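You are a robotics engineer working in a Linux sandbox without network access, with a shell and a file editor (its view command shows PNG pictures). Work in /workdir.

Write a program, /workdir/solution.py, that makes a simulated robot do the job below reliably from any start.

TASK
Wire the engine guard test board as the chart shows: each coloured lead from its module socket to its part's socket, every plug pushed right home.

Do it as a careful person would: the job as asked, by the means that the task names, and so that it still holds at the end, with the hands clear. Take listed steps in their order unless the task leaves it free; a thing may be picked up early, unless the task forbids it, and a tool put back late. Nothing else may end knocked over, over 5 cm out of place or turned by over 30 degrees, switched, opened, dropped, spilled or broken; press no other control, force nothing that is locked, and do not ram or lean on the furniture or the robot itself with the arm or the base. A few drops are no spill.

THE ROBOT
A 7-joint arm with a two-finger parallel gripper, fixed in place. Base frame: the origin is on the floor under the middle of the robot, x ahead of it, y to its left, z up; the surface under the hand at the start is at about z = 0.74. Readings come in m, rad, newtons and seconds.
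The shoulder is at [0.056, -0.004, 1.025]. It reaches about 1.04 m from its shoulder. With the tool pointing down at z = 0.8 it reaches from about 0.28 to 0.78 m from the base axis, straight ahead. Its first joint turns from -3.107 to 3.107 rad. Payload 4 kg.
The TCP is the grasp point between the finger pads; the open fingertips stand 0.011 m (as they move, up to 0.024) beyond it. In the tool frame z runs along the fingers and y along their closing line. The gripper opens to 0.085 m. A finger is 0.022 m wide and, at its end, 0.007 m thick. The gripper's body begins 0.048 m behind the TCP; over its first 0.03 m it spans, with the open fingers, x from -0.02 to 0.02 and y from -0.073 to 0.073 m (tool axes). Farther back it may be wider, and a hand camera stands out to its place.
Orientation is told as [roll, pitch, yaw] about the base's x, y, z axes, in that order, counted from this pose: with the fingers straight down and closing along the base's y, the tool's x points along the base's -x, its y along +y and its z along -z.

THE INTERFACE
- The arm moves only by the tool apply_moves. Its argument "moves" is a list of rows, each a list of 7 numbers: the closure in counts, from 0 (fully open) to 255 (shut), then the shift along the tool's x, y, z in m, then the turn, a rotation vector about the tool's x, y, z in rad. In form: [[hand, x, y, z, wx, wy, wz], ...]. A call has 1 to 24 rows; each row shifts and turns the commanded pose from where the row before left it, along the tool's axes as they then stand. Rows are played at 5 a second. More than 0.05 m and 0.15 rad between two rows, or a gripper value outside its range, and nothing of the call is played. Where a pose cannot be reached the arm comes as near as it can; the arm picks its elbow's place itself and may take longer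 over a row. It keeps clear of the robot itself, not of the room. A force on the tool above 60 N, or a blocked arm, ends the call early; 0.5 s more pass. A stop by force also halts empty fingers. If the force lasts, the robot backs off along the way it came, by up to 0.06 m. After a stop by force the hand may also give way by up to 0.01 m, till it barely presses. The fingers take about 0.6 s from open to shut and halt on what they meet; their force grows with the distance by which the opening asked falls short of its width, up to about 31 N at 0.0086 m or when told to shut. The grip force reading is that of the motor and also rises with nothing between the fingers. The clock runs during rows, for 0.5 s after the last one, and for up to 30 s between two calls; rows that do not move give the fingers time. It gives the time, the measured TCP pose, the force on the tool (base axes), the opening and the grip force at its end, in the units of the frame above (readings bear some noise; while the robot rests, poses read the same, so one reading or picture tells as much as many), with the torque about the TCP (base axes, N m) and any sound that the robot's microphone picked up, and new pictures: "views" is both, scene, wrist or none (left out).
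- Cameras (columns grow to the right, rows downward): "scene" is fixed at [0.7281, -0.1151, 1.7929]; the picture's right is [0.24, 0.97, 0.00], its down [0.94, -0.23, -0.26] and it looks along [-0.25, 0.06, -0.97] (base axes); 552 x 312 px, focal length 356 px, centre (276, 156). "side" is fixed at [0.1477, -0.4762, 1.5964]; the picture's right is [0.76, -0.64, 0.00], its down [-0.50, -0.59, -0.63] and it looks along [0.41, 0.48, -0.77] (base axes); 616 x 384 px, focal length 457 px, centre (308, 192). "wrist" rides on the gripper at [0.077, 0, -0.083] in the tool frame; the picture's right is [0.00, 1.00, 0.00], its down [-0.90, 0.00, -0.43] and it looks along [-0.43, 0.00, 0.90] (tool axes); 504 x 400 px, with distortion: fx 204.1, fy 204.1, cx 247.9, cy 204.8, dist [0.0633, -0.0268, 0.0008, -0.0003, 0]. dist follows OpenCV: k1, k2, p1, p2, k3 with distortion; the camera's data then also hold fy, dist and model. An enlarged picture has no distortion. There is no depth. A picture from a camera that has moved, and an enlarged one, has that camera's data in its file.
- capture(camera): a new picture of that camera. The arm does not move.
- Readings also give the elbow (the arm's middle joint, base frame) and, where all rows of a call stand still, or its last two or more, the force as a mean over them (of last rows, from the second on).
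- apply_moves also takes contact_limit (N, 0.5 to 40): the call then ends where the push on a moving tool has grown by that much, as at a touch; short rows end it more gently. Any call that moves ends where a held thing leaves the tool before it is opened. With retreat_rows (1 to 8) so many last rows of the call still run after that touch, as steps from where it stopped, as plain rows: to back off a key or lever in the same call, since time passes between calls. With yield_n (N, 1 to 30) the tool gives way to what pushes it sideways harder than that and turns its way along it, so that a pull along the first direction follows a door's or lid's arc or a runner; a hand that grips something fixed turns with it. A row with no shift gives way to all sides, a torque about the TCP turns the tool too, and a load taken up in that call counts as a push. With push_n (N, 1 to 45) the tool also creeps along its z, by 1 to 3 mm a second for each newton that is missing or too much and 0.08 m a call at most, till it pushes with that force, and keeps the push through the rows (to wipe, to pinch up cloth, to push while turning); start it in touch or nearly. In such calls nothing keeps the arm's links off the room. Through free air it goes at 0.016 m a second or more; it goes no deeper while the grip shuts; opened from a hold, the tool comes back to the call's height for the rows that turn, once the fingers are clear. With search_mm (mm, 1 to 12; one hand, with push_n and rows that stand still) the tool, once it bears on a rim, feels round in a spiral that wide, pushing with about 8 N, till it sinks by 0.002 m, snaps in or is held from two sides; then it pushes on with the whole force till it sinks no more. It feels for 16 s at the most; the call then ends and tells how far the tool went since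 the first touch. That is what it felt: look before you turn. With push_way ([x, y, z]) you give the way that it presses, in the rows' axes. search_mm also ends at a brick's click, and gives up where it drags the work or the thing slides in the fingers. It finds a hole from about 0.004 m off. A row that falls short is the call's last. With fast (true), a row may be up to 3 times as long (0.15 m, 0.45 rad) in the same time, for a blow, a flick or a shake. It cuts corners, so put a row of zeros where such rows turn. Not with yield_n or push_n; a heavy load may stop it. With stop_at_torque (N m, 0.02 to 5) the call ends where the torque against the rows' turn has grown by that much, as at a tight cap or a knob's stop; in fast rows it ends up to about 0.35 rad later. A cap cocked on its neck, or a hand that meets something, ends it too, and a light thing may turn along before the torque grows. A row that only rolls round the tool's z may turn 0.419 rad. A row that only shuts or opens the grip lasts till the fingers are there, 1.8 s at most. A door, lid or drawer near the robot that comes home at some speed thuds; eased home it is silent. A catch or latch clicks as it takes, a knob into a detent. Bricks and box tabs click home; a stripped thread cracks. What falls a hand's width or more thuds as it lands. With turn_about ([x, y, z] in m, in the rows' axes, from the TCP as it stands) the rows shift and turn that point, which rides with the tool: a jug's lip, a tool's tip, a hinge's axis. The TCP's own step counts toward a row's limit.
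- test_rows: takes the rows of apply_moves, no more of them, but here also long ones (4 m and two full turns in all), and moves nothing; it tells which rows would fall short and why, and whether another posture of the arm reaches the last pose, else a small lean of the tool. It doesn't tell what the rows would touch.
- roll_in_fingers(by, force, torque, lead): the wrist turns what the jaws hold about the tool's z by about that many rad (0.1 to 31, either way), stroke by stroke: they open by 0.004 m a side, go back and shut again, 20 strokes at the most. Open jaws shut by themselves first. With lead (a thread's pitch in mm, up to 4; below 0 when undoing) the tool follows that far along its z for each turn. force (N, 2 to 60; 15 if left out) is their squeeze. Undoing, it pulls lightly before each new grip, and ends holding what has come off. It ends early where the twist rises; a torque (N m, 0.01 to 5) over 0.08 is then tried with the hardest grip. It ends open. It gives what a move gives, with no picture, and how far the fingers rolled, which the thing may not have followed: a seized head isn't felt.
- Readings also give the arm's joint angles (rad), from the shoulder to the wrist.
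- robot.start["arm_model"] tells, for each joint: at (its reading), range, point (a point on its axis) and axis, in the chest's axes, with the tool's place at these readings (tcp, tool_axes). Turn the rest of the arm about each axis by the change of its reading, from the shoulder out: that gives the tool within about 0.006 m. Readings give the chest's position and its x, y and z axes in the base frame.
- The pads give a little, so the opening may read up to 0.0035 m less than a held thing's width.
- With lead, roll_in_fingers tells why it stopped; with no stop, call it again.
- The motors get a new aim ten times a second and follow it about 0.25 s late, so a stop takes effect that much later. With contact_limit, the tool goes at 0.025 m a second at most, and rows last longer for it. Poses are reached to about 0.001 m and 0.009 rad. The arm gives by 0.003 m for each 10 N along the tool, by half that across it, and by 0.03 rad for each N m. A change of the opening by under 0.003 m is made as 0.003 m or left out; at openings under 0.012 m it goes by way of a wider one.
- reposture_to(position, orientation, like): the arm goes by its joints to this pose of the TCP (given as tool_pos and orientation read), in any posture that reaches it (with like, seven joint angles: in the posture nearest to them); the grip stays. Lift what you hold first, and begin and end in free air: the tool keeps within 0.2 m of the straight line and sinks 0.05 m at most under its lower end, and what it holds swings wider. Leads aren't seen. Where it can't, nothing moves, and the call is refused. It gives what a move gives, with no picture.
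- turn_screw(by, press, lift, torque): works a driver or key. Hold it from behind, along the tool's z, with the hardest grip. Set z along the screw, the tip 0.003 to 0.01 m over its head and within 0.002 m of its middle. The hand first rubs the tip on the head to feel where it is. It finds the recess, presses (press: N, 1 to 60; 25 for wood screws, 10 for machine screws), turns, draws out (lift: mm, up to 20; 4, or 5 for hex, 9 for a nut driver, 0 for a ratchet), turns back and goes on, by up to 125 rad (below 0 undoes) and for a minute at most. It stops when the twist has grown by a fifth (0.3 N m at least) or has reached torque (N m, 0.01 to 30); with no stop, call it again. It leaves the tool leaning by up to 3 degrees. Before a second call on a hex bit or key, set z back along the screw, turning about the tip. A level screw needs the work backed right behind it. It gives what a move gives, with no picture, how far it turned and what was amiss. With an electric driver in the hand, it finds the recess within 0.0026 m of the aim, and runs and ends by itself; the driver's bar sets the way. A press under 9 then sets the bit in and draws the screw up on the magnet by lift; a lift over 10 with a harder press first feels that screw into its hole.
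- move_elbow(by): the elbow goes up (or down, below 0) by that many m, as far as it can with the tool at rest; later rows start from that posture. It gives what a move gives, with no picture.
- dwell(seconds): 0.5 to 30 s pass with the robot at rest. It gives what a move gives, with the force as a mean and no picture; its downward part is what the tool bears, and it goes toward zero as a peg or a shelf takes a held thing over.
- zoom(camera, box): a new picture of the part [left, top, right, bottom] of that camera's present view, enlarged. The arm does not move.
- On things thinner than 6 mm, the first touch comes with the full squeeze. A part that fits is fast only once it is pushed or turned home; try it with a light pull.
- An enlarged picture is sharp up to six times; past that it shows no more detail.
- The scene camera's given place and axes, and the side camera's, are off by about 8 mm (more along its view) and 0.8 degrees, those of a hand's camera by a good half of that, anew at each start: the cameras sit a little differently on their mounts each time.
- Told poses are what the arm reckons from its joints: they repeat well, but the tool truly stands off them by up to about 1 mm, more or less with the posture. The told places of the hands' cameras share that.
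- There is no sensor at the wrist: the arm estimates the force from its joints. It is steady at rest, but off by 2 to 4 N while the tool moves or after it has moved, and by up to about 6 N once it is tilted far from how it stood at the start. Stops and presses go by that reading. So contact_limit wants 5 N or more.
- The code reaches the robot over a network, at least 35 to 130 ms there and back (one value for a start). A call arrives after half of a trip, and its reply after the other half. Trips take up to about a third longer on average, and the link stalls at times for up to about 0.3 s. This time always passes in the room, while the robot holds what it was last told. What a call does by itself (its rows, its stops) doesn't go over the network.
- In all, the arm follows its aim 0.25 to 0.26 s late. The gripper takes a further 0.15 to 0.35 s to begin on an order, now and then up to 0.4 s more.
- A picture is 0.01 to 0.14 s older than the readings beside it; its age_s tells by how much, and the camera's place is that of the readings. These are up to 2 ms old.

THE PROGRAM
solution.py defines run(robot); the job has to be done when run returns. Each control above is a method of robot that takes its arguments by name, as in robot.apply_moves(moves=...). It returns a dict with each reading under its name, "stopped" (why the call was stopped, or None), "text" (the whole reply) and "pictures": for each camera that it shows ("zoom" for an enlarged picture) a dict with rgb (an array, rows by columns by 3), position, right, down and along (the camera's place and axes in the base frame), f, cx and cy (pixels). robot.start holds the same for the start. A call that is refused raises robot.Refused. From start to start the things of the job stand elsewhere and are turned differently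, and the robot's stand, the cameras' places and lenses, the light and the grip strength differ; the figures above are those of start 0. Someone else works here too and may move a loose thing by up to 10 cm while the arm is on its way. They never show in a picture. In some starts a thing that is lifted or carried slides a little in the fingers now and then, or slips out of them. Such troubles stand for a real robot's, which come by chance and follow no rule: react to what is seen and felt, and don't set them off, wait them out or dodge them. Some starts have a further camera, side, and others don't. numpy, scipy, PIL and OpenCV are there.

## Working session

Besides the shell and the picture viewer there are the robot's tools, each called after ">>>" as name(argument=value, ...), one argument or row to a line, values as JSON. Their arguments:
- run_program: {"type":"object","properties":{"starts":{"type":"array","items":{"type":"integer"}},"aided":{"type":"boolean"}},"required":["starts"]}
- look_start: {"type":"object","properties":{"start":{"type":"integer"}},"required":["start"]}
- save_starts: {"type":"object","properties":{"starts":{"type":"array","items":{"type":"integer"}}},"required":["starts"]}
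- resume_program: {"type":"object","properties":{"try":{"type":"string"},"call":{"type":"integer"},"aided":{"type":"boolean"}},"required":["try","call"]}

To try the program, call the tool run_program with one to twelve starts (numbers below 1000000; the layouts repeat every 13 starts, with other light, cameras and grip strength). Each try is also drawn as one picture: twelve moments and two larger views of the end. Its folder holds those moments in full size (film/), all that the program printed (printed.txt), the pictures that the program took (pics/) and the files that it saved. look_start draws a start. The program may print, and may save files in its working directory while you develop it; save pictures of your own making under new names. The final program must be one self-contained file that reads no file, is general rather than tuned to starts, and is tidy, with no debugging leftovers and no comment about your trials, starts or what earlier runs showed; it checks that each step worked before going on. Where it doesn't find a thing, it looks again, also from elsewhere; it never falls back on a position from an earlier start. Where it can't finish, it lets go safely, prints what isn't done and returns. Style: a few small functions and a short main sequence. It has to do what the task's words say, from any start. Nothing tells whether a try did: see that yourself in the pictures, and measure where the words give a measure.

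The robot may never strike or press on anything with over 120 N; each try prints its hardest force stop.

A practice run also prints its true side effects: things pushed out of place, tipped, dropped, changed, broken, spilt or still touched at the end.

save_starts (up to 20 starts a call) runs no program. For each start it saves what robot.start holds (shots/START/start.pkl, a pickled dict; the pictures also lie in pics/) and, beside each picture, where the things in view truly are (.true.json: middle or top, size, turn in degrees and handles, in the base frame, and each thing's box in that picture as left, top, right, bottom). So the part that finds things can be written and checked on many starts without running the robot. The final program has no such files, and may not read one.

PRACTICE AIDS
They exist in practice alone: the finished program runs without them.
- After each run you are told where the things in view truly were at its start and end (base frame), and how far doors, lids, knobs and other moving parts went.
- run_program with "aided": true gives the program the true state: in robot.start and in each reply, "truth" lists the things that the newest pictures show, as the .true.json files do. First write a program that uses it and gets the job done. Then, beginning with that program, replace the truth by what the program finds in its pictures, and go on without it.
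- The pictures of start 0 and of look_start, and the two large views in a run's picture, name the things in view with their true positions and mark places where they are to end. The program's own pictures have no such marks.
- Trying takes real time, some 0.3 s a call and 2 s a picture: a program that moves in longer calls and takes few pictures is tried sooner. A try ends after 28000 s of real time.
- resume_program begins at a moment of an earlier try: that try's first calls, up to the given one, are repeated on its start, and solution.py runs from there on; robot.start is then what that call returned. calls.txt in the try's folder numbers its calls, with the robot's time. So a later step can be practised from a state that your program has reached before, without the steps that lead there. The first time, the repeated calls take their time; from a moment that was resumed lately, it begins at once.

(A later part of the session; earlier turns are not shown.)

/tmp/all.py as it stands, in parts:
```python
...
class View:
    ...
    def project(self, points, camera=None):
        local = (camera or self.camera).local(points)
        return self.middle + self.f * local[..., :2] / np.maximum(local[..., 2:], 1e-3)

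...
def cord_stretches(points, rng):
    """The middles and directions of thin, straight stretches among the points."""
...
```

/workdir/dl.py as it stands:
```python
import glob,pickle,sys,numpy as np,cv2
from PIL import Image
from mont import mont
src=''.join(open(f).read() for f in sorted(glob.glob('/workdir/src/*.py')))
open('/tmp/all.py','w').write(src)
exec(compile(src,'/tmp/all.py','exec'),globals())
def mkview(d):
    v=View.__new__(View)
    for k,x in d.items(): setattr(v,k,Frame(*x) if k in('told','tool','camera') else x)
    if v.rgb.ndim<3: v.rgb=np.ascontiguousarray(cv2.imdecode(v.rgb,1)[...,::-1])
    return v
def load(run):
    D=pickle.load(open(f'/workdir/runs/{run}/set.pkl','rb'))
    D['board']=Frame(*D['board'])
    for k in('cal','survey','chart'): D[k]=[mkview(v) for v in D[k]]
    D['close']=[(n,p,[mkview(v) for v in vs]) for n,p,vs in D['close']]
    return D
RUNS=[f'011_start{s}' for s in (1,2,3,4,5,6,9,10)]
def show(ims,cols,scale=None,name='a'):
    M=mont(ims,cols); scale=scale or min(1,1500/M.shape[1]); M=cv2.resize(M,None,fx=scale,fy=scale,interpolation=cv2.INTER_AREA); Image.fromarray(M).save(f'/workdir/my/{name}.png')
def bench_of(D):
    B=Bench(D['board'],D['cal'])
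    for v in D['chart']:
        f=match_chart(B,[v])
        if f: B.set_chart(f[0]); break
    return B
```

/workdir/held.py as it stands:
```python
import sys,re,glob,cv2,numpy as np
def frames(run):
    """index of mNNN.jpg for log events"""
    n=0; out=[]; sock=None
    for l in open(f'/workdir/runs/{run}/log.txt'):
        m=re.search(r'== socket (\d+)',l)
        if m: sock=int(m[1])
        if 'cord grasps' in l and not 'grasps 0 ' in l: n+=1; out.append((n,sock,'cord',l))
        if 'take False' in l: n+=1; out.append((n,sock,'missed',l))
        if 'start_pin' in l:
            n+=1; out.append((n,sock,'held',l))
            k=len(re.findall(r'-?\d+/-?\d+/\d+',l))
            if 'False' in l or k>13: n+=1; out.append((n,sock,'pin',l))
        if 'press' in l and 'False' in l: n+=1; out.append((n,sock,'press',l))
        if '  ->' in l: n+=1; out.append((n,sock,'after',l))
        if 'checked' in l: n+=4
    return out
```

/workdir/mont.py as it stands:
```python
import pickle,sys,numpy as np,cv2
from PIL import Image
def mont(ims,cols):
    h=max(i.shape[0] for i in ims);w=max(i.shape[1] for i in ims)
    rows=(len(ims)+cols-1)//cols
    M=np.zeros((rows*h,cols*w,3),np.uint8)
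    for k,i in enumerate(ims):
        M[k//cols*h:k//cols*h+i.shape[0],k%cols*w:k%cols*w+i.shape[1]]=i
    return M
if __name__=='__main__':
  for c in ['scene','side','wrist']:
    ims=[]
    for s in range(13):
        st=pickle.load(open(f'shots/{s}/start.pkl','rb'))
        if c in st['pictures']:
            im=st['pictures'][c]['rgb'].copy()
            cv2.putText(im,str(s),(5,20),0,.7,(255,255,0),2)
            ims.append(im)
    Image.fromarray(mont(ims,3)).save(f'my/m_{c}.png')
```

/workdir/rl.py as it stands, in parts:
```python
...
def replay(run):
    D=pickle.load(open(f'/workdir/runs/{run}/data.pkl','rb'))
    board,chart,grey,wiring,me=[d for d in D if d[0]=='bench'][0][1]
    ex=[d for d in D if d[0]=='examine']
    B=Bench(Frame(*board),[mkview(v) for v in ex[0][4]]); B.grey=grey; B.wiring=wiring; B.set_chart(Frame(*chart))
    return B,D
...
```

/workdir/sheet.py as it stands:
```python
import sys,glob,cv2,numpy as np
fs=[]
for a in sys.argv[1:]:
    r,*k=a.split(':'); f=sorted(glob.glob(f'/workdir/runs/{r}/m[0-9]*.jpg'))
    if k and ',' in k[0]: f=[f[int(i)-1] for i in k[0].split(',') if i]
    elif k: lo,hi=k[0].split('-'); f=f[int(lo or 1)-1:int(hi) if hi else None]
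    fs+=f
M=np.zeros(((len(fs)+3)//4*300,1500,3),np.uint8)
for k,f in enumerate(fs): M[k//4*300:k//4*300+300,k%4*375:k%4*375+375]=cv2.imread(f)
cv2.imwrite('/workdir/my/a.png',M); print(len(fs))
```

View /workdir/my/a.png

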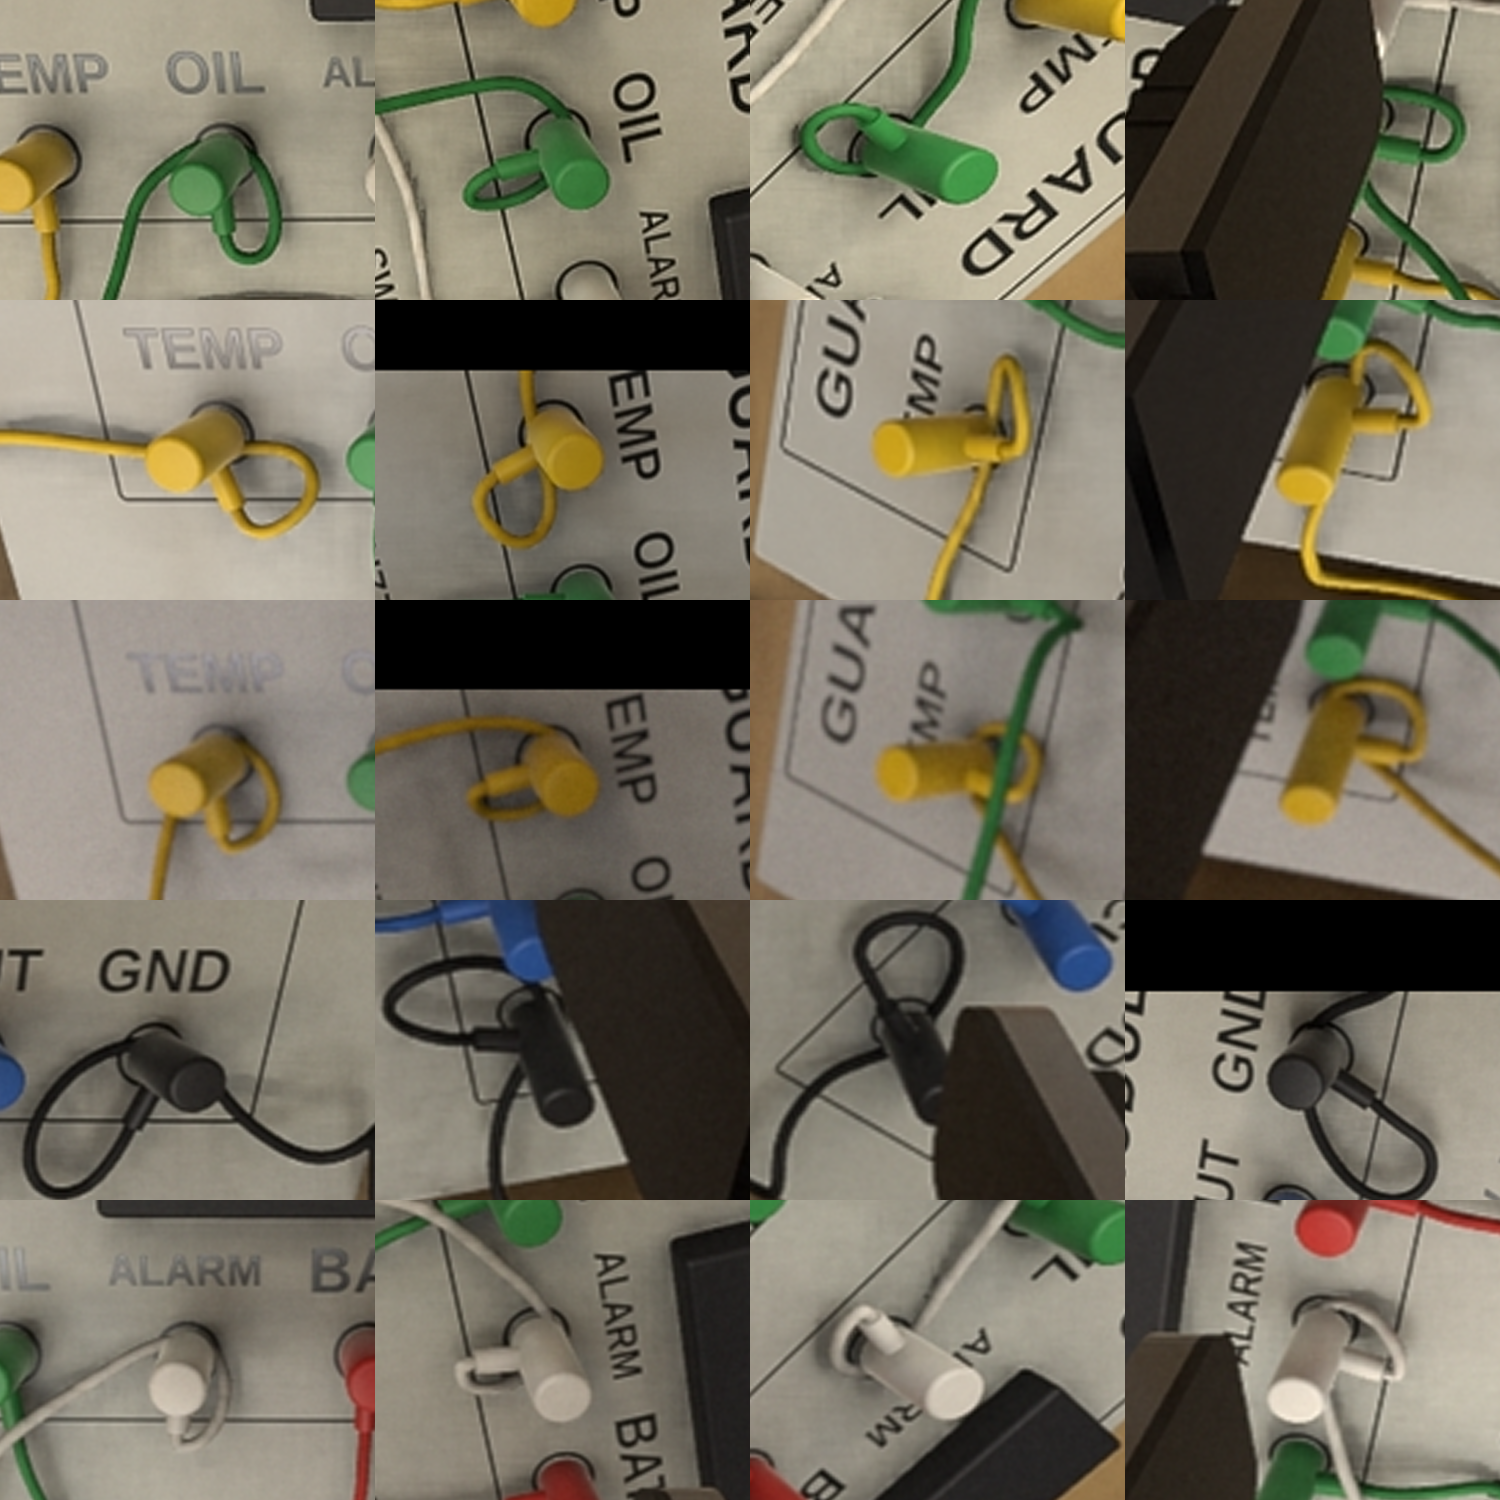

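```bash
cd /workdir; cat rl.py t_why.py; sed -n 190,213p runs/019_start29/log.txt; nproc
```

```text
from dl import *
def replay(run):
    D=pickle.load(open(f'/workdir/runs/{run}/data.pkl','rb'))
    board,chart,grey,wiring,me=[d for d in D if d[0]=='bench'][0][1]
    ex=[d for d in D if d[0]=='examine']
    B=Bench(Frame(*board),[mkview(v) for v in ex[0][4]]); B.grey=grey; B.wiring=wiring; B.set_chart(Frame(*chart))
    return B,D
def loc(B,p): return ','.join(str(int(round(x*1000))) for x in B.board.local(p))
def ang(x): return int(round(np.degrees(x)))
def desc(B,p): return f"{loc(B,p.at)} tilt{ang(np.arccos(-p.axes[2,2]))} pin{ang(heading(p.axes[:,2]))} slv{ang(heading(p.axes[:,0]))}/{ang(np.arcsin(p.axes[2,0]))}"
from rl import *
import warnings; warnings.simplefilter('ignore')
B,D=replay(sys.argv[1]); rng=np.random.default_rng(0)
for i in PART_SOCKETS: B.plugged[i]=upright(B.holes[i])
ims=[]
for d in D:
    if d[0]!='examine' or round(d[1]) not in map(int,sys.argv[2:]) or not d[6]: continue
    _,clock,c,place,views,known,plug=d; plug=Frame(*plug); views=[mkview(v) for v in views]
    s=B.wiring.index(c); gs=grasps(B,Sighting(plug,False,views),rng)
    print(clock,c,desc(B,plug),len(gs))
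    for g in gs[:14]:
        print('   cost%.0f slant%d ytilt%.2f'%(g.cost,ang(np.arctan2(g.held.axes[0,2],g.held.axes[2,2])),g.tool.axes[2,1]),[round(c) for c,_ in seats(B,s,g.held,B.ground())])
    ims+=[v.rgb for v in views]
show(ims,4)
[2342]   -> HOME
[2350] == socket 1 green call 1385
[2367]   examine green -208,246,-19 4 -215,245,-24 tilt90 pin-180 slv90/36
[2373]   plan lay  cost-5 at -192,245,-6 lean0 spin0 slant-90 open0.03 
[2389]   take True 0.0133 
[2395]   carry True 0.0136 -236,181,62
[2401]   laid at -236,182,-3 pin 120 slv 30
[2401]   -> not yet
[2408] == socket 1 green call 1423
[2431]   examine green -260,173,-19 4 -264,169,-24 tilt90 pin-155 slv116/48
[2439]   plan lay  cost-7 at -242,179,-6 lean0 spin25 slant-90 open0.03 
[2455]   take True 0.0133 
[2462]   carry True 0.0133 -292,96,62
[2468]   laid at -292,96,-3 pin -140 slv 130
[2468]   -> not yet
[2474] == socket 1 green call 1465
[2496]   examine green -270,86,-19 4 -272,78,-24 tilt90 pin-111 slv159/46
[2504]   plan insert  cost6 at -258,114,-8 lean56 spin-111 slant34 open0.021 sleeve-180
[2525]   take True 0.0133 
[2538]   carry True 0.0133 3,57,103
[2550]   start_pin True 26/0/2 13/1/3 12/5/3 11/7/5 8/6/4 7/6/4 5/8/5 5/2/3
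[2565]    !  ['heard: snap'] F [-4.2, -0.2, 24.5] w 0.0
[2569]   press 1 True 19.9/2/1 5.2/14/4 4.0/16/3 2.7/18/3 1.2/20/3 1.6/24/4
[2569]   -> HOME
2
```

```bash
cd /workdir; python - <<'E'
from held import frames
for r in ('019_start26','019_start31'):
    print(r,[(n,s) for n,s,k,l in frames(r) if k=='after'][:36])
E
grep -n "== socket\|examine\|plan\|laid\|carry\|pop\|thud" runs/019_start26/log.txt | sed -n '/socket 0 /,/socket 10 red call/p' | cut -c1-130 | head -110
```

```text
019_start26 [(3, 8), (6, 8), (8, 7), (9, 6), (12, 6), (13, 6), (15, 6), (17, 10), (20, 11), (21, 9), (23, 9), (24, 0), (25, 0), (27, 0), (28, 1), (29, 1), (31, 1), (34, 1), (35, 2), (36, 2), (37, 2), (38, 2), (39, 3), (41, 3), (42, 5), (43, 5), (45, 5), (46, 4), (49, 9), (51, 9), (54, 4), (56, 2), (63, 10), (64, 10), (65, 10), (66, 10)]
019_start31 [(2, 8), (4, 7), (5, 6), (7, 6), (8, 11), (10, 11), (11, 10), (13, 10), (15, 9), (17, 9), (18, 4), (19, 4), (20, 4), (21, 4), (23, 0), (24, 1), (25, 1), (27, 1), (28, 2), (31, 2), (33, 2), (35, 3), (36, 5), (38, 5), (39, 4), (40, 9), (42, 9), (44, 4), (50, 2), (51, 2), (54, 2), (56, 2)]
106:[1587] == socket 0 yellow call 952
107:[1605]   examine yellow -330,206,-19 4 -324,213,-24 tilt89 pin41 slv-48/26
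108:[1614]   plan lay  cost-10 at -338,200,-4 lean21 spin41 slant110 open0.03 
110:[1637]   carry True 0.0133 -279,244,64
111:[1643]   laid at -279,244,-1 pin 100 slv 10
113:[1651] == socket 0 yellow call 990
114:[1670]   examine yellow -276,280,-19 4 -269,286,-24 tilt90 pin28 slv-62/33
115:[1678]   plan lay  cost-13 at -290,275,-6 lean0 spin28 slant90 open0.03 
117:[1701]   carry True 0.0133 -210,350,62
118:[1707]   laid at -210,350,-3 pin 0 slv -90
120:[1713] == socket 0 yellow call 1029
121:[1728]   examine yellow -196,349,-20 4 -188,351,-24 tilt89 pin0 slv-90/32
122:[1734]   plan insert  cost-6 at -225,351,-7 lean55 spin0 slant34 open0.03 sleeve-180
124:[1770]   carry True 0.0133 7,101,102
129:[1814] == socket 1 green call 1086
130:[1833]   examine green -344,32,-19 3 -338,25,-24 tilt90 pin-40 slv50/15
131:[1842]   plan lay  cost-11 at -353,38,-4 lean20 spin140 slant-110 open0.03 
133:[1868]   carry True 0.0133 -281,36,63
134:[1873]   laid at -281,36,-1 pin -80 slv 10
136:[1881] == socket 1 green call 1123
137:[1900]   examine green -261,12,-19 4 -254,8,-24 tilt90 pin-28 slv62/46
138:[1908]   plan lay  cost-12 at -274,18,-6 lean0 spin-28 slant90 open0.021 
140:[1935]   carry True 0.0133 -246,197,62
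141:[1940]   laid at -246,197,-3 pin -50 slv 40
143:[1947] == socket 1 green call 1162
144:[1969]   examine green -237,191,-19 4 -235,182,-24 tilt90 pin-78 slv-170/81
145:[1977]   plan insert  cost-0 at -241,214,-7 lean52 spin-78 slant38 open0.03 sleeve-163
148:[2004] == socket 1 green call 1201
149:[2024]   examine green -271,159,-19 4 -267,152,-24 tilt90 pin-58 slv32/65
150:[2031]   plan insert  cost-2 at -287,184,-8 lean56 spin-58 slant34 open0.03 sleeve-180
152:[2065]   carry True 0.0133 0,76,103
157:[2132] == socket 2 white call 1280
158:[2151]   examine white -295,130,-20 4 -286,135,-24 tilt90 pin19 slv-71/-11
159:[2160]   plan lay  cost-13 at -302,129,-4 lean20 spin19 slant110 open0.03 
161:[2182]   carry True 0.0133 -301,47,64
162:[2188]   laid at -300,47,0 pin 80 slv -10
164:[2195] == socket 2 white call 1319
165:[2215]   examine white -290,57,-19 4 -285,64,-24 tilt90 pin52 slv-38/-11
166:[2222]   plan lay  cost-13 at -295,51,-4 lean20 spin52 slant110 open0.03 
168:[2250]   carry True 0.0133 -240,227,64
169:[2255]   laid at -240,227,0 pin 90 slv 0
171:[2263] == socket 2 white call 1358
172:[2283]   examine white -289,248,-19 4 -282,254,-24 tilt90 pin33 slv-56/29
173:[2291]   plan lay  cost-14 at -301,241,-6 lean0 spin33 slant90 open0.03 
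175:[2314]   carry True 0.0133 -189,291,62
176:[2320]   laid at -189,292,-3 pin -10 slv -100
178:[2326] == socket 2 white call 1397
179:[2342]   examine white -172,297,-19 4 -166,298,-24 tilt90 pin3 slv-88/64
180:[2348]   plan lay  cost-15 at -189,297,-6 lean0 spin3 slant90 open0.03 
182:[2374]   carry True 0.0133 -7,333,66
183:[2380]   laid at -9,330,-3 pin 0 slv -90
185:[2386] == socket 3 red call 1447
186:[2406]   examine red -318,-108,-20 4 -309,-113,-25 tilt73 pin-22 slv72/-12
187:[2413]   plan lay  cost-14 at -326,-106,-2 lean17 spin-22 slant90 open0.03 
189:[2439]   carry True 0.0133 -282,40,62
190:[2444]   laid at -282,40,-3 pin -80 slv 10
192:[2452] == socket 3 red call 1486
193:[2472]   examine red -279,26,-19 4 -278,16,-24 tilt90 pin-79 slv11/-9
194:[2480]   plan insert  cost-9 at -283,46,-6 lean45 spin101 slant-45 open0.03 sleeve-180
196:[2514]   carry True 0.0133 17,-5,95
201:[2554] == socket 5 black call 1545
202:[2579]   examine black -316,-224,-19 4 -307,-227,-24 tilt89 pin-29 slv-119/-1
203:[2587]   plan lay  cost-14 at -327,-216,-6 lean1 spin-29 slant90 open0.03 
205:[2609]   carry True 0.0133 -305,-177,62
206:[2615]   laid at -306,-177,-3 pin 50 slv -40
208:[2621] == socket 5 black call 1584
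209:[2646]   examine black -307,-166,-19 4 -287,-158,-23 tilt91 pin23 slv115/63
210:[2654]   plan lay  cost-15 at -309,-167,-6 lean1 spin-157 slant-90 open0.03 
212:[2683]   carry True 0.0133 -249,-310,62
213:[2688]   laid at -249,-310,-3 pin 0 slv 90
215:[2699] == socket 5 black call 1625
216:[2718]   examine black -232,-314,-19 4 -223,-315,-24 tilt89 pin6 slv-84/-12
217:[2724]   plan insert  cost-9 at -253,-318,-7 lean51 spin6 slant38 open0.03 sleeve163
219:[2758]   carry True 0.0136 14,-132,96
224:[2798] == socket 4 blue call 1682
225:[2819]   examine blue -154,-35,-20 4 -159,-26,-24 tilt90 pin122 slv32/42
226:[2826]   no plan
228:[2831] == socket 9 blue call 1707
229:[2849]   examine blue -60,-28,14 4 -60,-28,0 tilt0 pin175 slv-157/0 standing
230:[2872]   examine blue -154,-35,-20 4 -159,-26,-24 tilt90 pin122 slv32/43
231:[2880]   plan insert  cost-15 at -57,-29,37 lean0 spin-20 slant0 open0.03 sleeve-157
232:[2901]    !  ['heard: pop'] F [-0.6, 1.1, -4.0] w 0.0133
234:[2906]    !  ['heard: pop, pop'] F [-1.2, -0.5, -2.6] w 0.0136
235:[2925]   carry True 0.0133 -57,-29,102
237:[3023]   laid at -183,-235,13 pin -80 slv 155
239:[3031] == socket 9 blue call 1822
240:[3051]   examine blue -255,-92,-20 4 -262,-87,-24 tilt90 pin161 slv-109/15
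241:[3067]   examine blue -181,-255,-19 4 -182,-262,-24 tilt70 pin-108 slv160/-4
242:[3075]   plan insert  cost-10 at -173,-234,-2 lean32 spin72 slant-38 open0.03 sleeve-157
244:[3119]   carry True 0.0136 -55,-36,100
249:[3151]    !  ['heard: thud'] F [0.5, 2.9, -2.2] w 0.0853
250:[3159] == socket 4 blue call 1893
251:[3179]   examine blue -309,-57,-19 4 -313,-64,-24 tilt90 pin-115 slv-26/49
252:[3187]   plan insert  cost-4 at -297,-31,-7 lean52 spin-115 slant38 open0.03 sleeve-180
254:[3223]   carry True 0.0136 2,-58,102
259:[3283] == socket 2 white call 1967
260:[3298]   examine white -7,318,-20 4 12,317,-24 tilt90 pin-9 slv-96/84
261:[3304]   plan insert  cost-4 at -22,322,-8 lean56 spin-9 slant34 open0.03 sleeve-163
263:[3336]   carry True 0.0136 1,18,98
282:[3565] == socket 10 red call 2146
```

```bash
cd /workdir; python sheet.py 019_start26:23,24,25,27,28,29,31,34,35,36,37,38,39,41,42,45,46,49,51,54
```

```text
20
```

View /workdir/my/a.png

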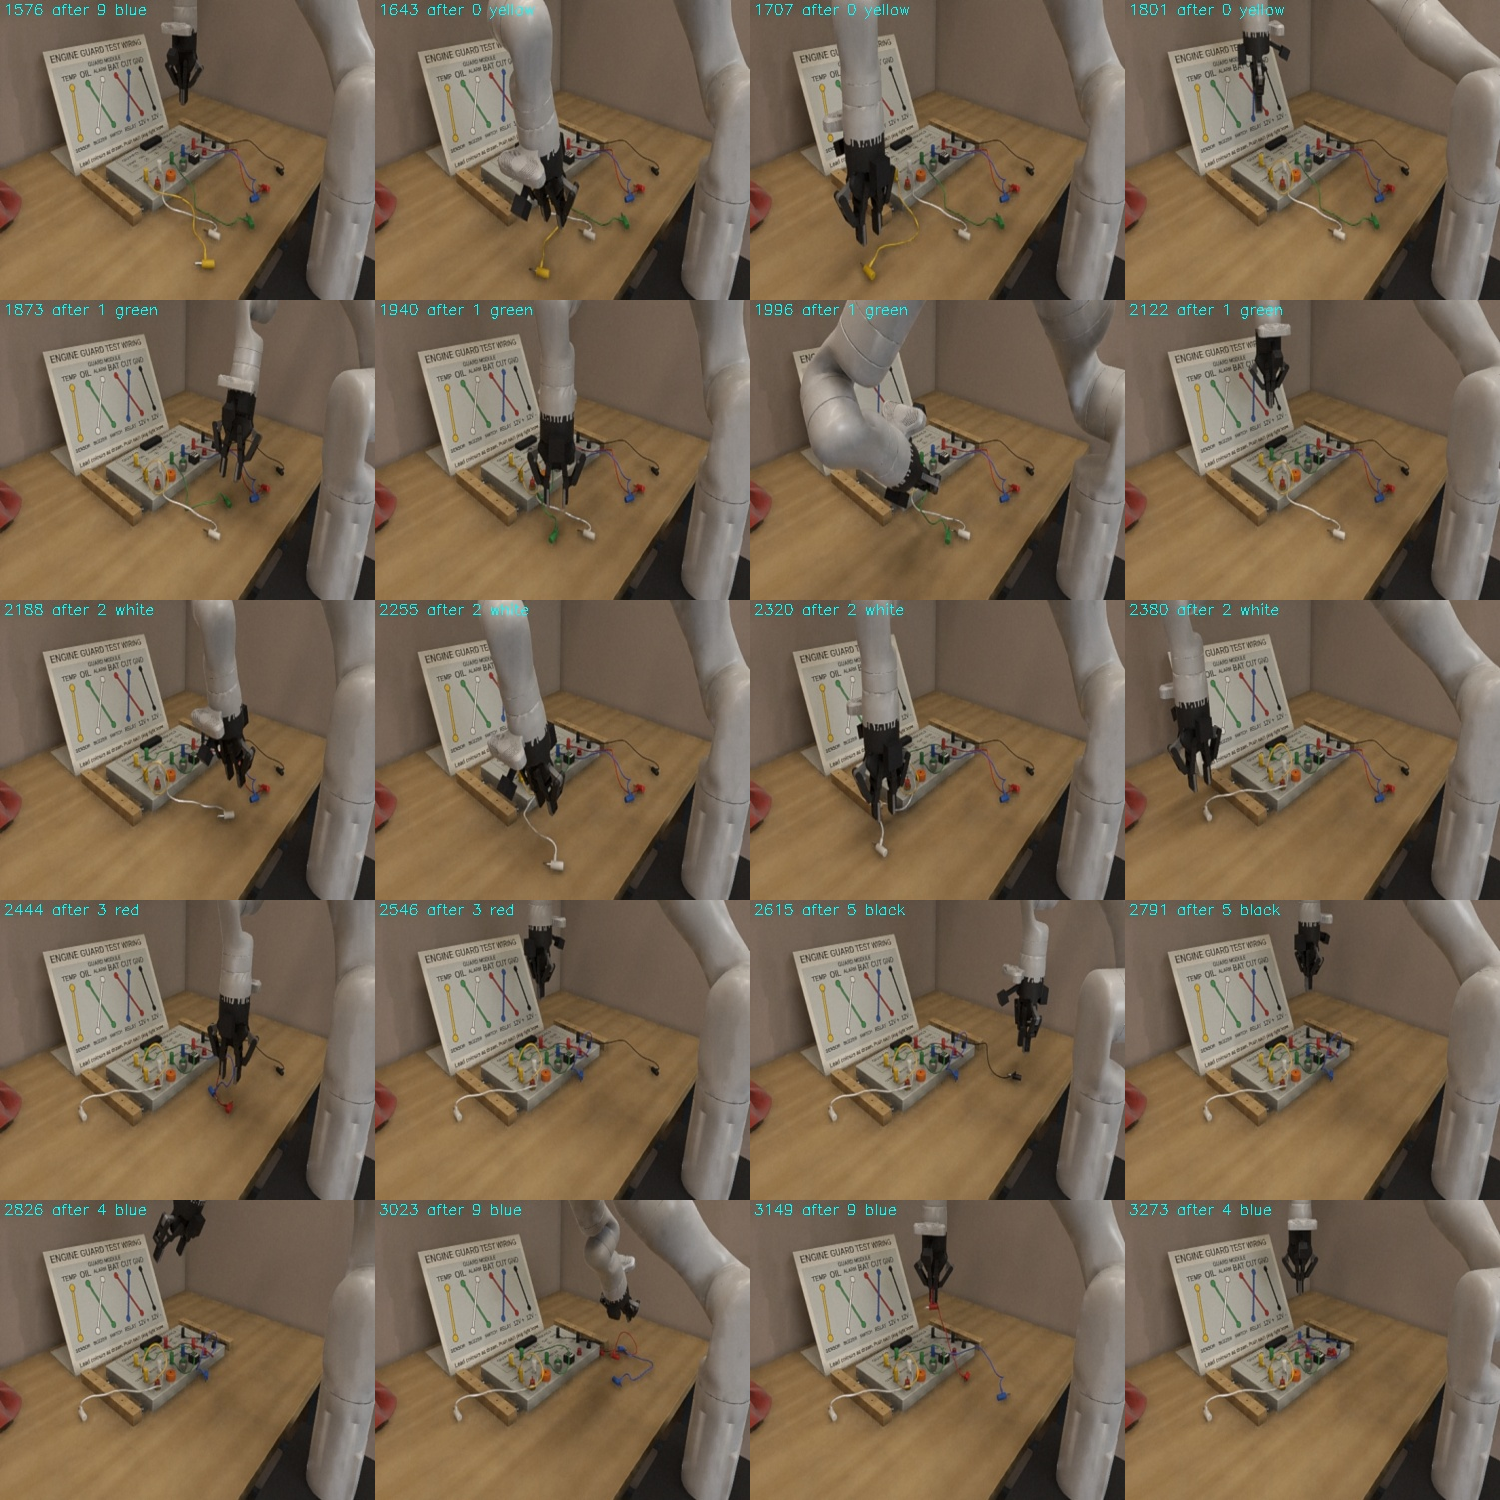

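```bash
cd /workdir; sed -n 264,300p runs/019_start26/log.txt | cut -c1-200; cat dl.py; cat > t_cord.py <<'E'
from rl import *
import warnings; warnings.simplefilter('ignore')
B,D=replay(sys.argv[1]); rng=np.random.default_rng(0)
cs=[d for d in D if d[0]=='cord']; ims=[]
for d in cs[:int(sys.argv[2])]:
    _,clock,c,views,clouds=d; views=[mkview(v) for v in views]
    print(clock,c,len(views),len(clouds[c]),len(list(cord_stretches(clouds[c],rng))))
    for v in views:
        im=v.rgb.copy()
        if v is views[0]:
          for q in v.project(clouds[c]): cv2.circle(im,(int(q[0]),int(q[1])),0,(255,0,255),-1)
        ims.append(im)
show(ims,2)
E
export OMP_NUM_THREADS=1; python t_cord.py 019_start26 1
```

```text
[3348]   start_pin True 25/-4/2 14/-2/5 13/0/4 12/3/5 8/2/4 6/3/3 6/7/5 6/-2/3
[3362]    !  ['heard: snap'] F [-1.9, 0.8, 15.7] w 0.0
[3367]   press 2 True 19.6/-4/1 5.5/13/4 5.2/16/4 4.5/18/4 -0.5/16/2 -0.5/20/4
[3367]   -> HOME
[3367] == inspect
[3382]   press 0 True 19.9/-2/1 -0.3/3/2 -0.3/6/2 -0.3/9/2 -0.3/14/2 -0.3/17/3 -0.3/21/4
[3397]   press 1 True 19.7/-2/1 -0.3/4/1 -0.3/9/3 -0.3/12/4 -0.3/16/5 -0.3/20/6
[3412]   press 2 True 20.0/-2/2 -0.5/3/1 -0.6/8/2 -0.6/12/2 -0.6/15/4 -0.6/18/3 -0.6/23/4
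[3422]   press 3 False 19.4/-2/1 -4.0/-2/2
[3436]   press 4 True 19.9/-3/1 -0.3/6/3 -0.3/9/4 -0.3/14/5 -0.3/16/4 -0.3/20/5
[3451]   press 5 True 19.3/-2/2 -0.2/4/4 -0.3/7/5 -0.3/10/4 -0.3/13/4 -0.3/17/5 -0.3/21/7
[3465]   press 6 True 19.7/-3/1 1.6/9/3 1.2/12/3 0.3/16/3 1.3/21/3
[3479]   press 7 True 19.7/-3/2 -0.1/6/2 -0.1/9/2 -0.2/14/2 -0.2/17/4 -0.2/22/4
[3493]   press 8 True 19.9/-2/1 -0.3/5/3 -0.3/9/2 -0.3/14/3 -0.3/18/3 -0.4/22/2
[3507]   press 9 True 19.7/-2/0 -0.4/6/3 -0.4/9/4 -0.4/14/5 -0.5/17/4 -0.5/21/5
[3516]   press 10 False 19.5/-2/2 -4.4/-3/1
[3532]   press 11 True 19.9/-3/1 -0.4/3/2 -0.4/8/4 -0.4/11/3 -0.5/15/3 -0.5/18/4 -0.5/24/6
[3532] checked 10
[3565] == socket 10 red call 2146
[3579]   examine red -60,-84,14 4 None
[3595]   examine red -140,-94,-20 4 -135,-81,5 tilt77 pin138 slv45/-14
[3619]   no plan
[3637]   cord grasps 0 {'green': 77, 'white': 74, 'red': 509, 'blue': 361, 'black': 329}
[3637]   no plan
[3637]   -> not yet
[3645] == socket 10 red call 2210
[3660]   examine red -60,-84,14 4 None
[3678]   examine red -129,-85,10 4 -135,-82,5 tilt77 pin138 slv45/-14
[3702]   no plan
[3720]   cord grasps 0 {'green': 83, 'white': 69, 'red': 503, 'blue': 366, 'black': 333}
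[3720]   no plan
[3720]   -> not yet
[3729] == socket 10 red call 2274
[3743]   examine red -60,-84,14 4 None
[3762]   examine red -129,-85,10 4 -135,-81,5 tilt77 pin138 slv45/-13
[3786]   no plan
[3804]   cord grasps 0 {'green': 80, 'white': 77, 'red': 508, 'blue': 358, 'black': 380}
import glob,pickle,sys,numpy as np,cv2
from PIL import Image
from mont import mont
src=''.join(open(f).read() for f in sorted(glob.glob('/workdir/src/*.py')))
open('/tmp/all.py','w').write(src)
exec(compile(src,'/tmp/all.py','exec'),globals())
def mkview(d):
    v=View.__new__(View)
    for k,x in d.items(): setattr(v,k,Frame(*x) if k in('told','tool','camera') else x)
    if v.rgb.ndim<3: v.rgb=np.ascontiguousarray(cv2.imdecode(v.rgb,1)[...,::-1])
    return v
def load(run):
    D=pickle.load(open(f'/workdir/runs/{run}/set.pkl','rb'))
    D['board']=Frame(*D['board'])
    for k in('cal','survey','chart'): D[k]=[mkview(v) for v in D[k]]
    D['close']=[(n,p,[mkview(v) for v in vs]) for n,p,vs in D['close']]
    return D
RUNS=[f'011_start{s}' for s in (1,2,3,4,5,6,9,10)]
def show(ims,cols,scale=None,name='a'):
    M=mont(ims,cols); scale=scale or min(1,1500/M.shape[1]); M=cv2.resize(M,None,fx=scale,fy=scale,interpolation=cv2.INTER_AREA); Image.fromarray(M).save(f'/workdir/my/{name}.png')
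def bench_of(D):
    B=Bench(D['board'],D['cal'])
    for v in D['chart']:
        f=match_chart(B,[v])
        if f: B.set_chart(f[0]); break
    return B
3637.1 red 4 509 6
```

View /workdir/my/a.png

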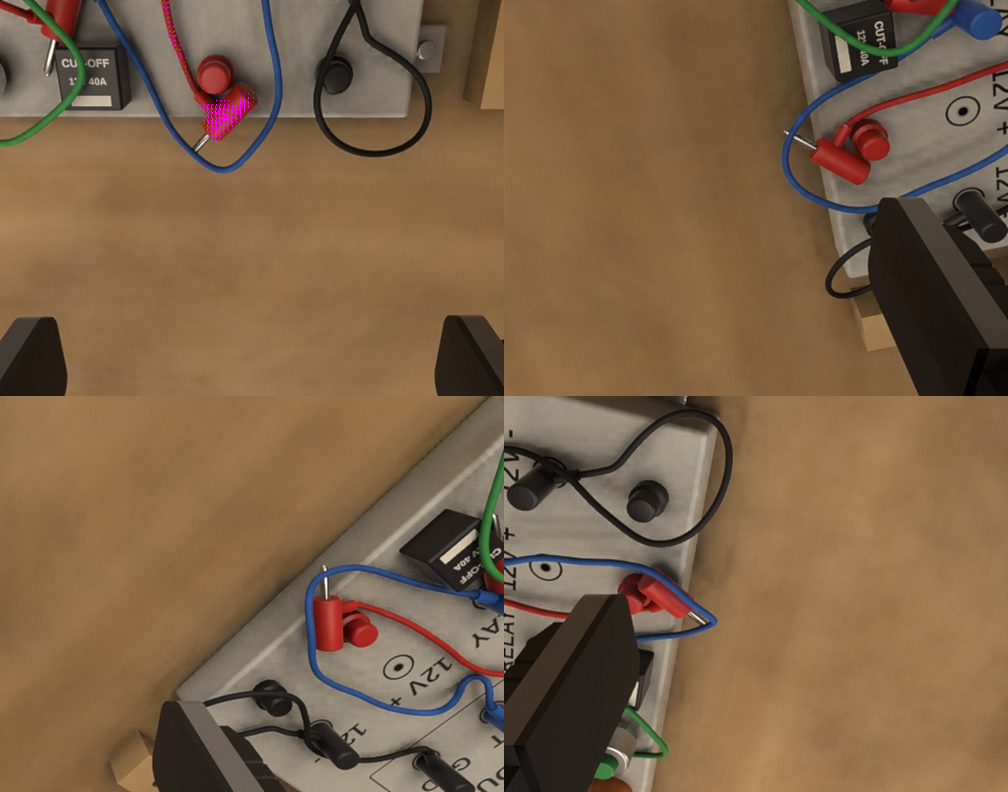

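```bash
cd /workdir; python - <<'E'
import glob,re
for d in sorted(glob.glob('runs/019*')):
    L=open(d+'/log.txt').read().split('\n')
    for i,l in enumerate(L):
        if 'start_pin' in l:
            t=re.findall(r'(-?\d+)/(-?\d+)/(\d+)',l)
            if 'False' in l or len(t)>11:
                nxt=next((x for x in L[i+1:i+6] if 'press' in x),'')
                print(d[-2:],l.split()[0],l.split()[2][0],' '.join(('|' if int(a)>21 else '')+f'{a}/{f}' for a,f,_ in t)[:420],'=>',' '.join(nxt.split()[3:6]))
E
```

```text
23 [1411] T |25/2 14/1 12/4 9/5 7/4 6/6 5/8 5/10 |25/0 13/2 7/12 7/-6 10/-2 8/6 6/7 15/0 17/2 17/21 |23/1 |23/1 13/2 12/5 8/4 6/4 5/7 5/9 |23/1 |23/1 18/9 18/11 |25/0 |25/1 18/8 18/10 |24/1 |25/1 18/8 18/11 |24/2 |25/1 18/7 18/10 18/12 |25/0 |25/0 13/2 13/4 12/6 9/6 7/7 7/10 7/2 => True 19.4/1/1 4.8/12/2
24 [1756] F |25/2 13/3 12/3 11/5 7/5 5/5 4/8 3/11 |25/-1 => 
24 [1928] F |25/1 14/2 12/2 11/5 7/4 5/6 5/9 |25/-1 12/4 7/18 14/0 13/1 6/7 5/10 14/-1 14/0 8/10 16/1 15/1 6/6 5/9 4/13 3/15 3/19 3/19 3/20 3/18 3/18 3/18 11/-6 14/-2 6/8 15/-2 15/-1 12/15 19/0 19/1 18/18 |25/0 |25/1 18/9 18/14 |25/-1 |25/0 18/10 |25/-1 |25/0 18/10 |25/0 |25/0 18/10 |25/-1 |24/0 17/9 |25/-2 |25/0 18/10 |25/-2 => 
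25 [190] T |25/0 16/6 15/8 12/6 10/8 9/12 9/15 9/16 8/14 8/19 8/19 8/1 => True 19.9/1/1 4.7/17/4
25 [927] F |25/0 18/7 18/12 |25/-2 |24/-2 18/7 |25/-1 |25/-1 14/1 13/5 12/7 12/10 10/11 10/16 10/16 10/15 10/15 10/14 10/-23 |25/0 19/9 |26/-2 |26/-1 19/9 |25/-1 |25/0 19/8 19/14 |26/0 |25/0 19/8 18/11 |26/0 15/3 14/4 13/7 12/10 12/14 12/18 12/16 12/16 12/16 12/16 12/-21 |25/0 19/7 19/12 |26/-2 |26/0 18/8 18/13 |26/-1 |25/0 18/8 18/13 |26/-1 |26/-2 18/7 18/11 |25/-2 |25/-1 19/7 19/12 |26/-2 |26/-1 18/7 18/12 |25/-2 => 
25 [1183] T |25/1 18/8 18/13 |25/-1 |25/-1 18/8 18/13 |25/-2 |25/-2 14/-1 13/3 12/4 9/5 7/5 7/9 7/0 => True 19.5/0/2 6.0/19/3
26 [256] F |25/-2 14/0 13/2 9/2 7/3 6/6 |25/0 14/1 6/7 5/10 10/-8 12/-5 9/10 9/-18 18/-1 11/14 18/1 18/1 18/26 |24/0 |24/0 18/9 18/13 |26/-1 |26/-2 18/8 |26/-1 |26/-3 14/1 13/4 12/7 12/14 12/14 12/14 12/13 12/13 12/13 12/13 |26/-2 |26/-1 18/8 |25/-2 |25/-1 18/8 18/12 |26/-2 |25/-2 18/8 |25/-2 |25/-2 18/8 |25/-2 |25/0 18/9 |25/-2 |25/0 14/0 13/2 13/7 13/13 13/17 13/17 13/17 13/17 13/17 13/17 |25/-1 => 
26 [404] T |25/0 14/0 12/2 10/3 8/3 6/5 5/9 |26/0 13/2 6/11 6/15 6/-11 11/-3 8/9 18/1 17/1 16/22 |24/-1 |24/0 13/3 12/5 9/4 8/4 6/7 6/9 5/1 => True 19.1/0/1 4.8/14/3
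26 [859] F |25/-2 17/6 17/10 |24/-2 |24/-2 18/9 |25/-2 |25/-1 13/0 13/2 12/5 10/6 9/9 9/13 9/18 9/17 9/17 9/16 10/-30 |24/-1 19/9 |26/-2 |26/-2 19/6 19/11 |26/-1 18/6 18/12 |26/-2 18/7 |25/-1 |26/-1 18/8 |25/-1 |26/-1 18/9 |26/-1 |25/0 14/1 13/4 12/6 12/9 9/10 9/15 9/14 9/14 9/14 9/13 10/-29 |25/0 19/9 |26/-2 19/6 19/10 19/7 19/12 |26/-2 19/7 19/12 |26/-2 => 
26 [1342] T |25/-1 16/4 16/8 |25/-2 |24/-2 17/8 |24/-3 |24/-2 18/6 18/11 |24/-2 |25/-2 14/-1 13/1 12/3 8/1 7/1 6/5 5/7 5/-2 => True 19.9/-2/1 4.8/12/2
26 [2102] T |25/-1 14/0 13/3 10/1 7/0 6/2 5/6 4/9 |25/-2 13/1 6/12 6/-11 9/-5 8/6 19/-1 18/-1 7/2 6/5 5/7 4/9 4/11 0/11 -0/15 -0/15 -0/16 -0/14 -0/-1 => True 20.1/-3/2 -0.4/4/2
26 [3004] F |25/-2 17/4 17/9 |25/-1 |25/-2 17/7 17/12 |25/-2 |24/-3 17/4 17/8 |24/-2 |24/-3 17/6 17/8 |25/-4 |25/-3 17/5 17/10 |25/-3 |24/-3 17/5 17/9 |25/-2 |24/-2 17/6 17/11 |25/-3 |24/-2 17/7 |25/-4 |25/-3 17/4 17/8 |25/-3 |24/-3 17/6 17/9 |25/-2 |25/-2 17/5 17/8 |24/-4 |24/-3 17/6 17/12 |24/-2 |24/-1 17/6 17/10 |24/-2 |24/-2 16/5 16/9 |24/-4 => 
26 [3253] T |25/-3 18/4 18/6 18/11 |25/-4 |25/-3 18/6 18/8 |25/-3 |25/-3 18/4 18/7 |25/-3 |25/-3 14/0 13/2 12/4 9/3 7/3 6/7 6/-1 => True 19.6/-2/1 4.8/12/2
27 [1185] F |25/-1 14/0 14/5 14/9 14/12 13/17 13/17 13/17 13/15 13/17 13/17 |25/-2 21/-1 14/7 14/12 21/-2 21/-1 13/7 13/10 21/-2 21/-2 13/7 13/12 21/-1 20/-1 14/6 13/11 21/-3 21/-3 14/5 13/10 20/-3 21/-2 13/6 13/11 20/-2 20/-2 13/7 13/12 21/-1 21/-1 13/7 13/12 20/-2 20/-1 13/8 21/-2 21/-1 14/7 13/12 20/-1 21/-2 13/6 13/10 20/-1 21/-2 13/6 13/10 20/-2 21/-3 13/5 13/10 20/-3 => 
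28 [1381] T |25/2 17/8 17/12 |25/0 |24/0 14/3 12/5 10/6 8/7 7/9 7/13 5/14 5/3 => True 20.5/0/0 4.6/12/5
28 [2246] F |25/2 16/4 16/7 16/10 16/14 |25/-1 |22/1 16/10 |22/0 |22/0 16/8 16/11 |22/0 |22/0 16/7 16/11 |23/0 |23/0 16/8 16/13 |22/0 |22/0 16/7 16/11 |23/-1 |23/-1 16/8 16/11 |23/0 |22/0 16/6 16/11 |23/0 |23/1 16/7 16/12 |23/0 |23/-1 16/7 16/12 |23/0 |22/0 16/8 16/12 |23/-2 |22/-1 16/6 16/11 |23/0 |23/0 16/9 15/12 |23/0 |22/1 16/8 16/13 |23/0 => 
28 [2527] T |26/3 18/9 17/12 |25/2 |24/2 13/7 12/9 9/8 7/7 6/9 6/12 6/4 => True 18.8/0/2 5.2/12/5
29 [220] T |25/0 13/0 12/2 9/3 7/3 6/5 5/8 |25/-1 12/3 6/12 13/-2 13/-2 8/9 8/-14 16/-4 9/13 14/-3 14/-1 7/5 6/8 5/12 5/16 5/16 5/16 5/15 5/16 5/16 5/15 16/-3 17/-2 6/3 6/6 5/9 4/12 0/10 -0/13 -0/14 -1/14 -1/14 -1/14 -1/1 => True 19.6/-1/2 -0.3/6/3
29 [1212] F |26/1 17/8 17/14 |25/-2 |24/-1 17/12 |24/-2 |24/-1 17/11 |24/-1 |24/-1 17/10 |24/-2 |24/-1 17/10 |25/-2 |24/-1 17/10 |24/-2 |24/-1 17/10 |24/-1 |24/-1 17/10 |24/-2 |24/-1 17/9 |24/-2 |24/-2 17/10 |24/-2 |24/0 17/10 |24/-2 |24/-1 17/10 |24/-2 |24/-1 17/10 |24/-1 |24/0 17/10 |25/-1 => 
29 [1367] T |25/1 18/10 |25/-1 |25/-1 18/10 |26/-1 |25/-1 14/2 13/4 12/7 8/6 7/6 7/0 => True 19.8/1/0 6.0/18/5
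30 [574] T |25/2 17/7 17/11 17/16 |25/1 |23/1 17/12 |24/0 |24/2 13/2 12/6 11/7 7/6 5/8 5/11 5/3 => True 19.8/4/1 4.9/17/5
31 [1958] F |25/-1 14/0 13/2 10/2 8/2 7/5 6/8 |25/-2 14/0 10/11 17/-3 18/-1 9/10 10/-7 15/-3 10/4 8/5 8/8 19/-2 17/-2 8/3 7/4 6/7 6/9 5/12 5/13 5/12 5/12 5/12 5/12 6/-18 17/-4 8/3 7/5 16/-3 15/0 13/14 20/-4 20/-2 18/12 |24/-4 |24/-3 18/6 18/8 |24/-3 |25/-2 18/4 17/8 |25/-3 |25/-3 17/5 17/9 |25/-3 |25/-2 18/6 18/8 |25/-4 |25/-1 14/1 13/5 13/8 13/12 13/15 13/14 13/14 13/14 13/14 13/13 |24/-1 |25/-1 18/6 18/8 |25/-2 => 
31 [3132] F |25/-1 16/2 12/1 11/3 7/2 5/2 5/6 4/8 |25/-1 => 
33 [917] T |25/0 13/1 12/2 10/3 7/4 6/6 6/8 |25/-1 13/1 6/7 5/11 10/-6 13/-2 6/7 7/-14 11/-8 9/4 19/3 17/1 5/7 5/7 5/10 4/13 1/13 -0/14 -0/19 -0/19 -0/20 -1/19 -1/2 => True 20.2/-1/2 -0.2/6/3
33 [1380] T |24/0 17/7 17/10 |25/-1 |24/-1 17/6 17/9 |24/-1 |24/-1 13/2 12/4 11/7 10/9 7/7 7/11 6/15 4/11 4/1 => True 19.9/-2/1 5.2/14/3
33 [2059] T |25/-1 19/9 19/9 19/13 |26/0 15/1 14/4 13/8 13/10 9/8 9/12 9/16 9/16 9/16 9/15 8/2 => True 20.2/0/0 5.5/12/2
34 [178] T |25/0 17/8 17/11 |25/-1 |24/-1 17/9 |25/-1 |25/0 14/1 12/4 12/6 9/8 8/9 8/14 8/13 6/14 6/2 => True 20.1/0/1 4.7/16/1
34 [2007] T |25/1 18/11 |25/-2 |25/-2 14/2 13/4 12/7 10/6 9/9 9/13 9/13 9/13 9/13 9/13 9/2 => True 19.6/0/1 5.9/16/2
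```

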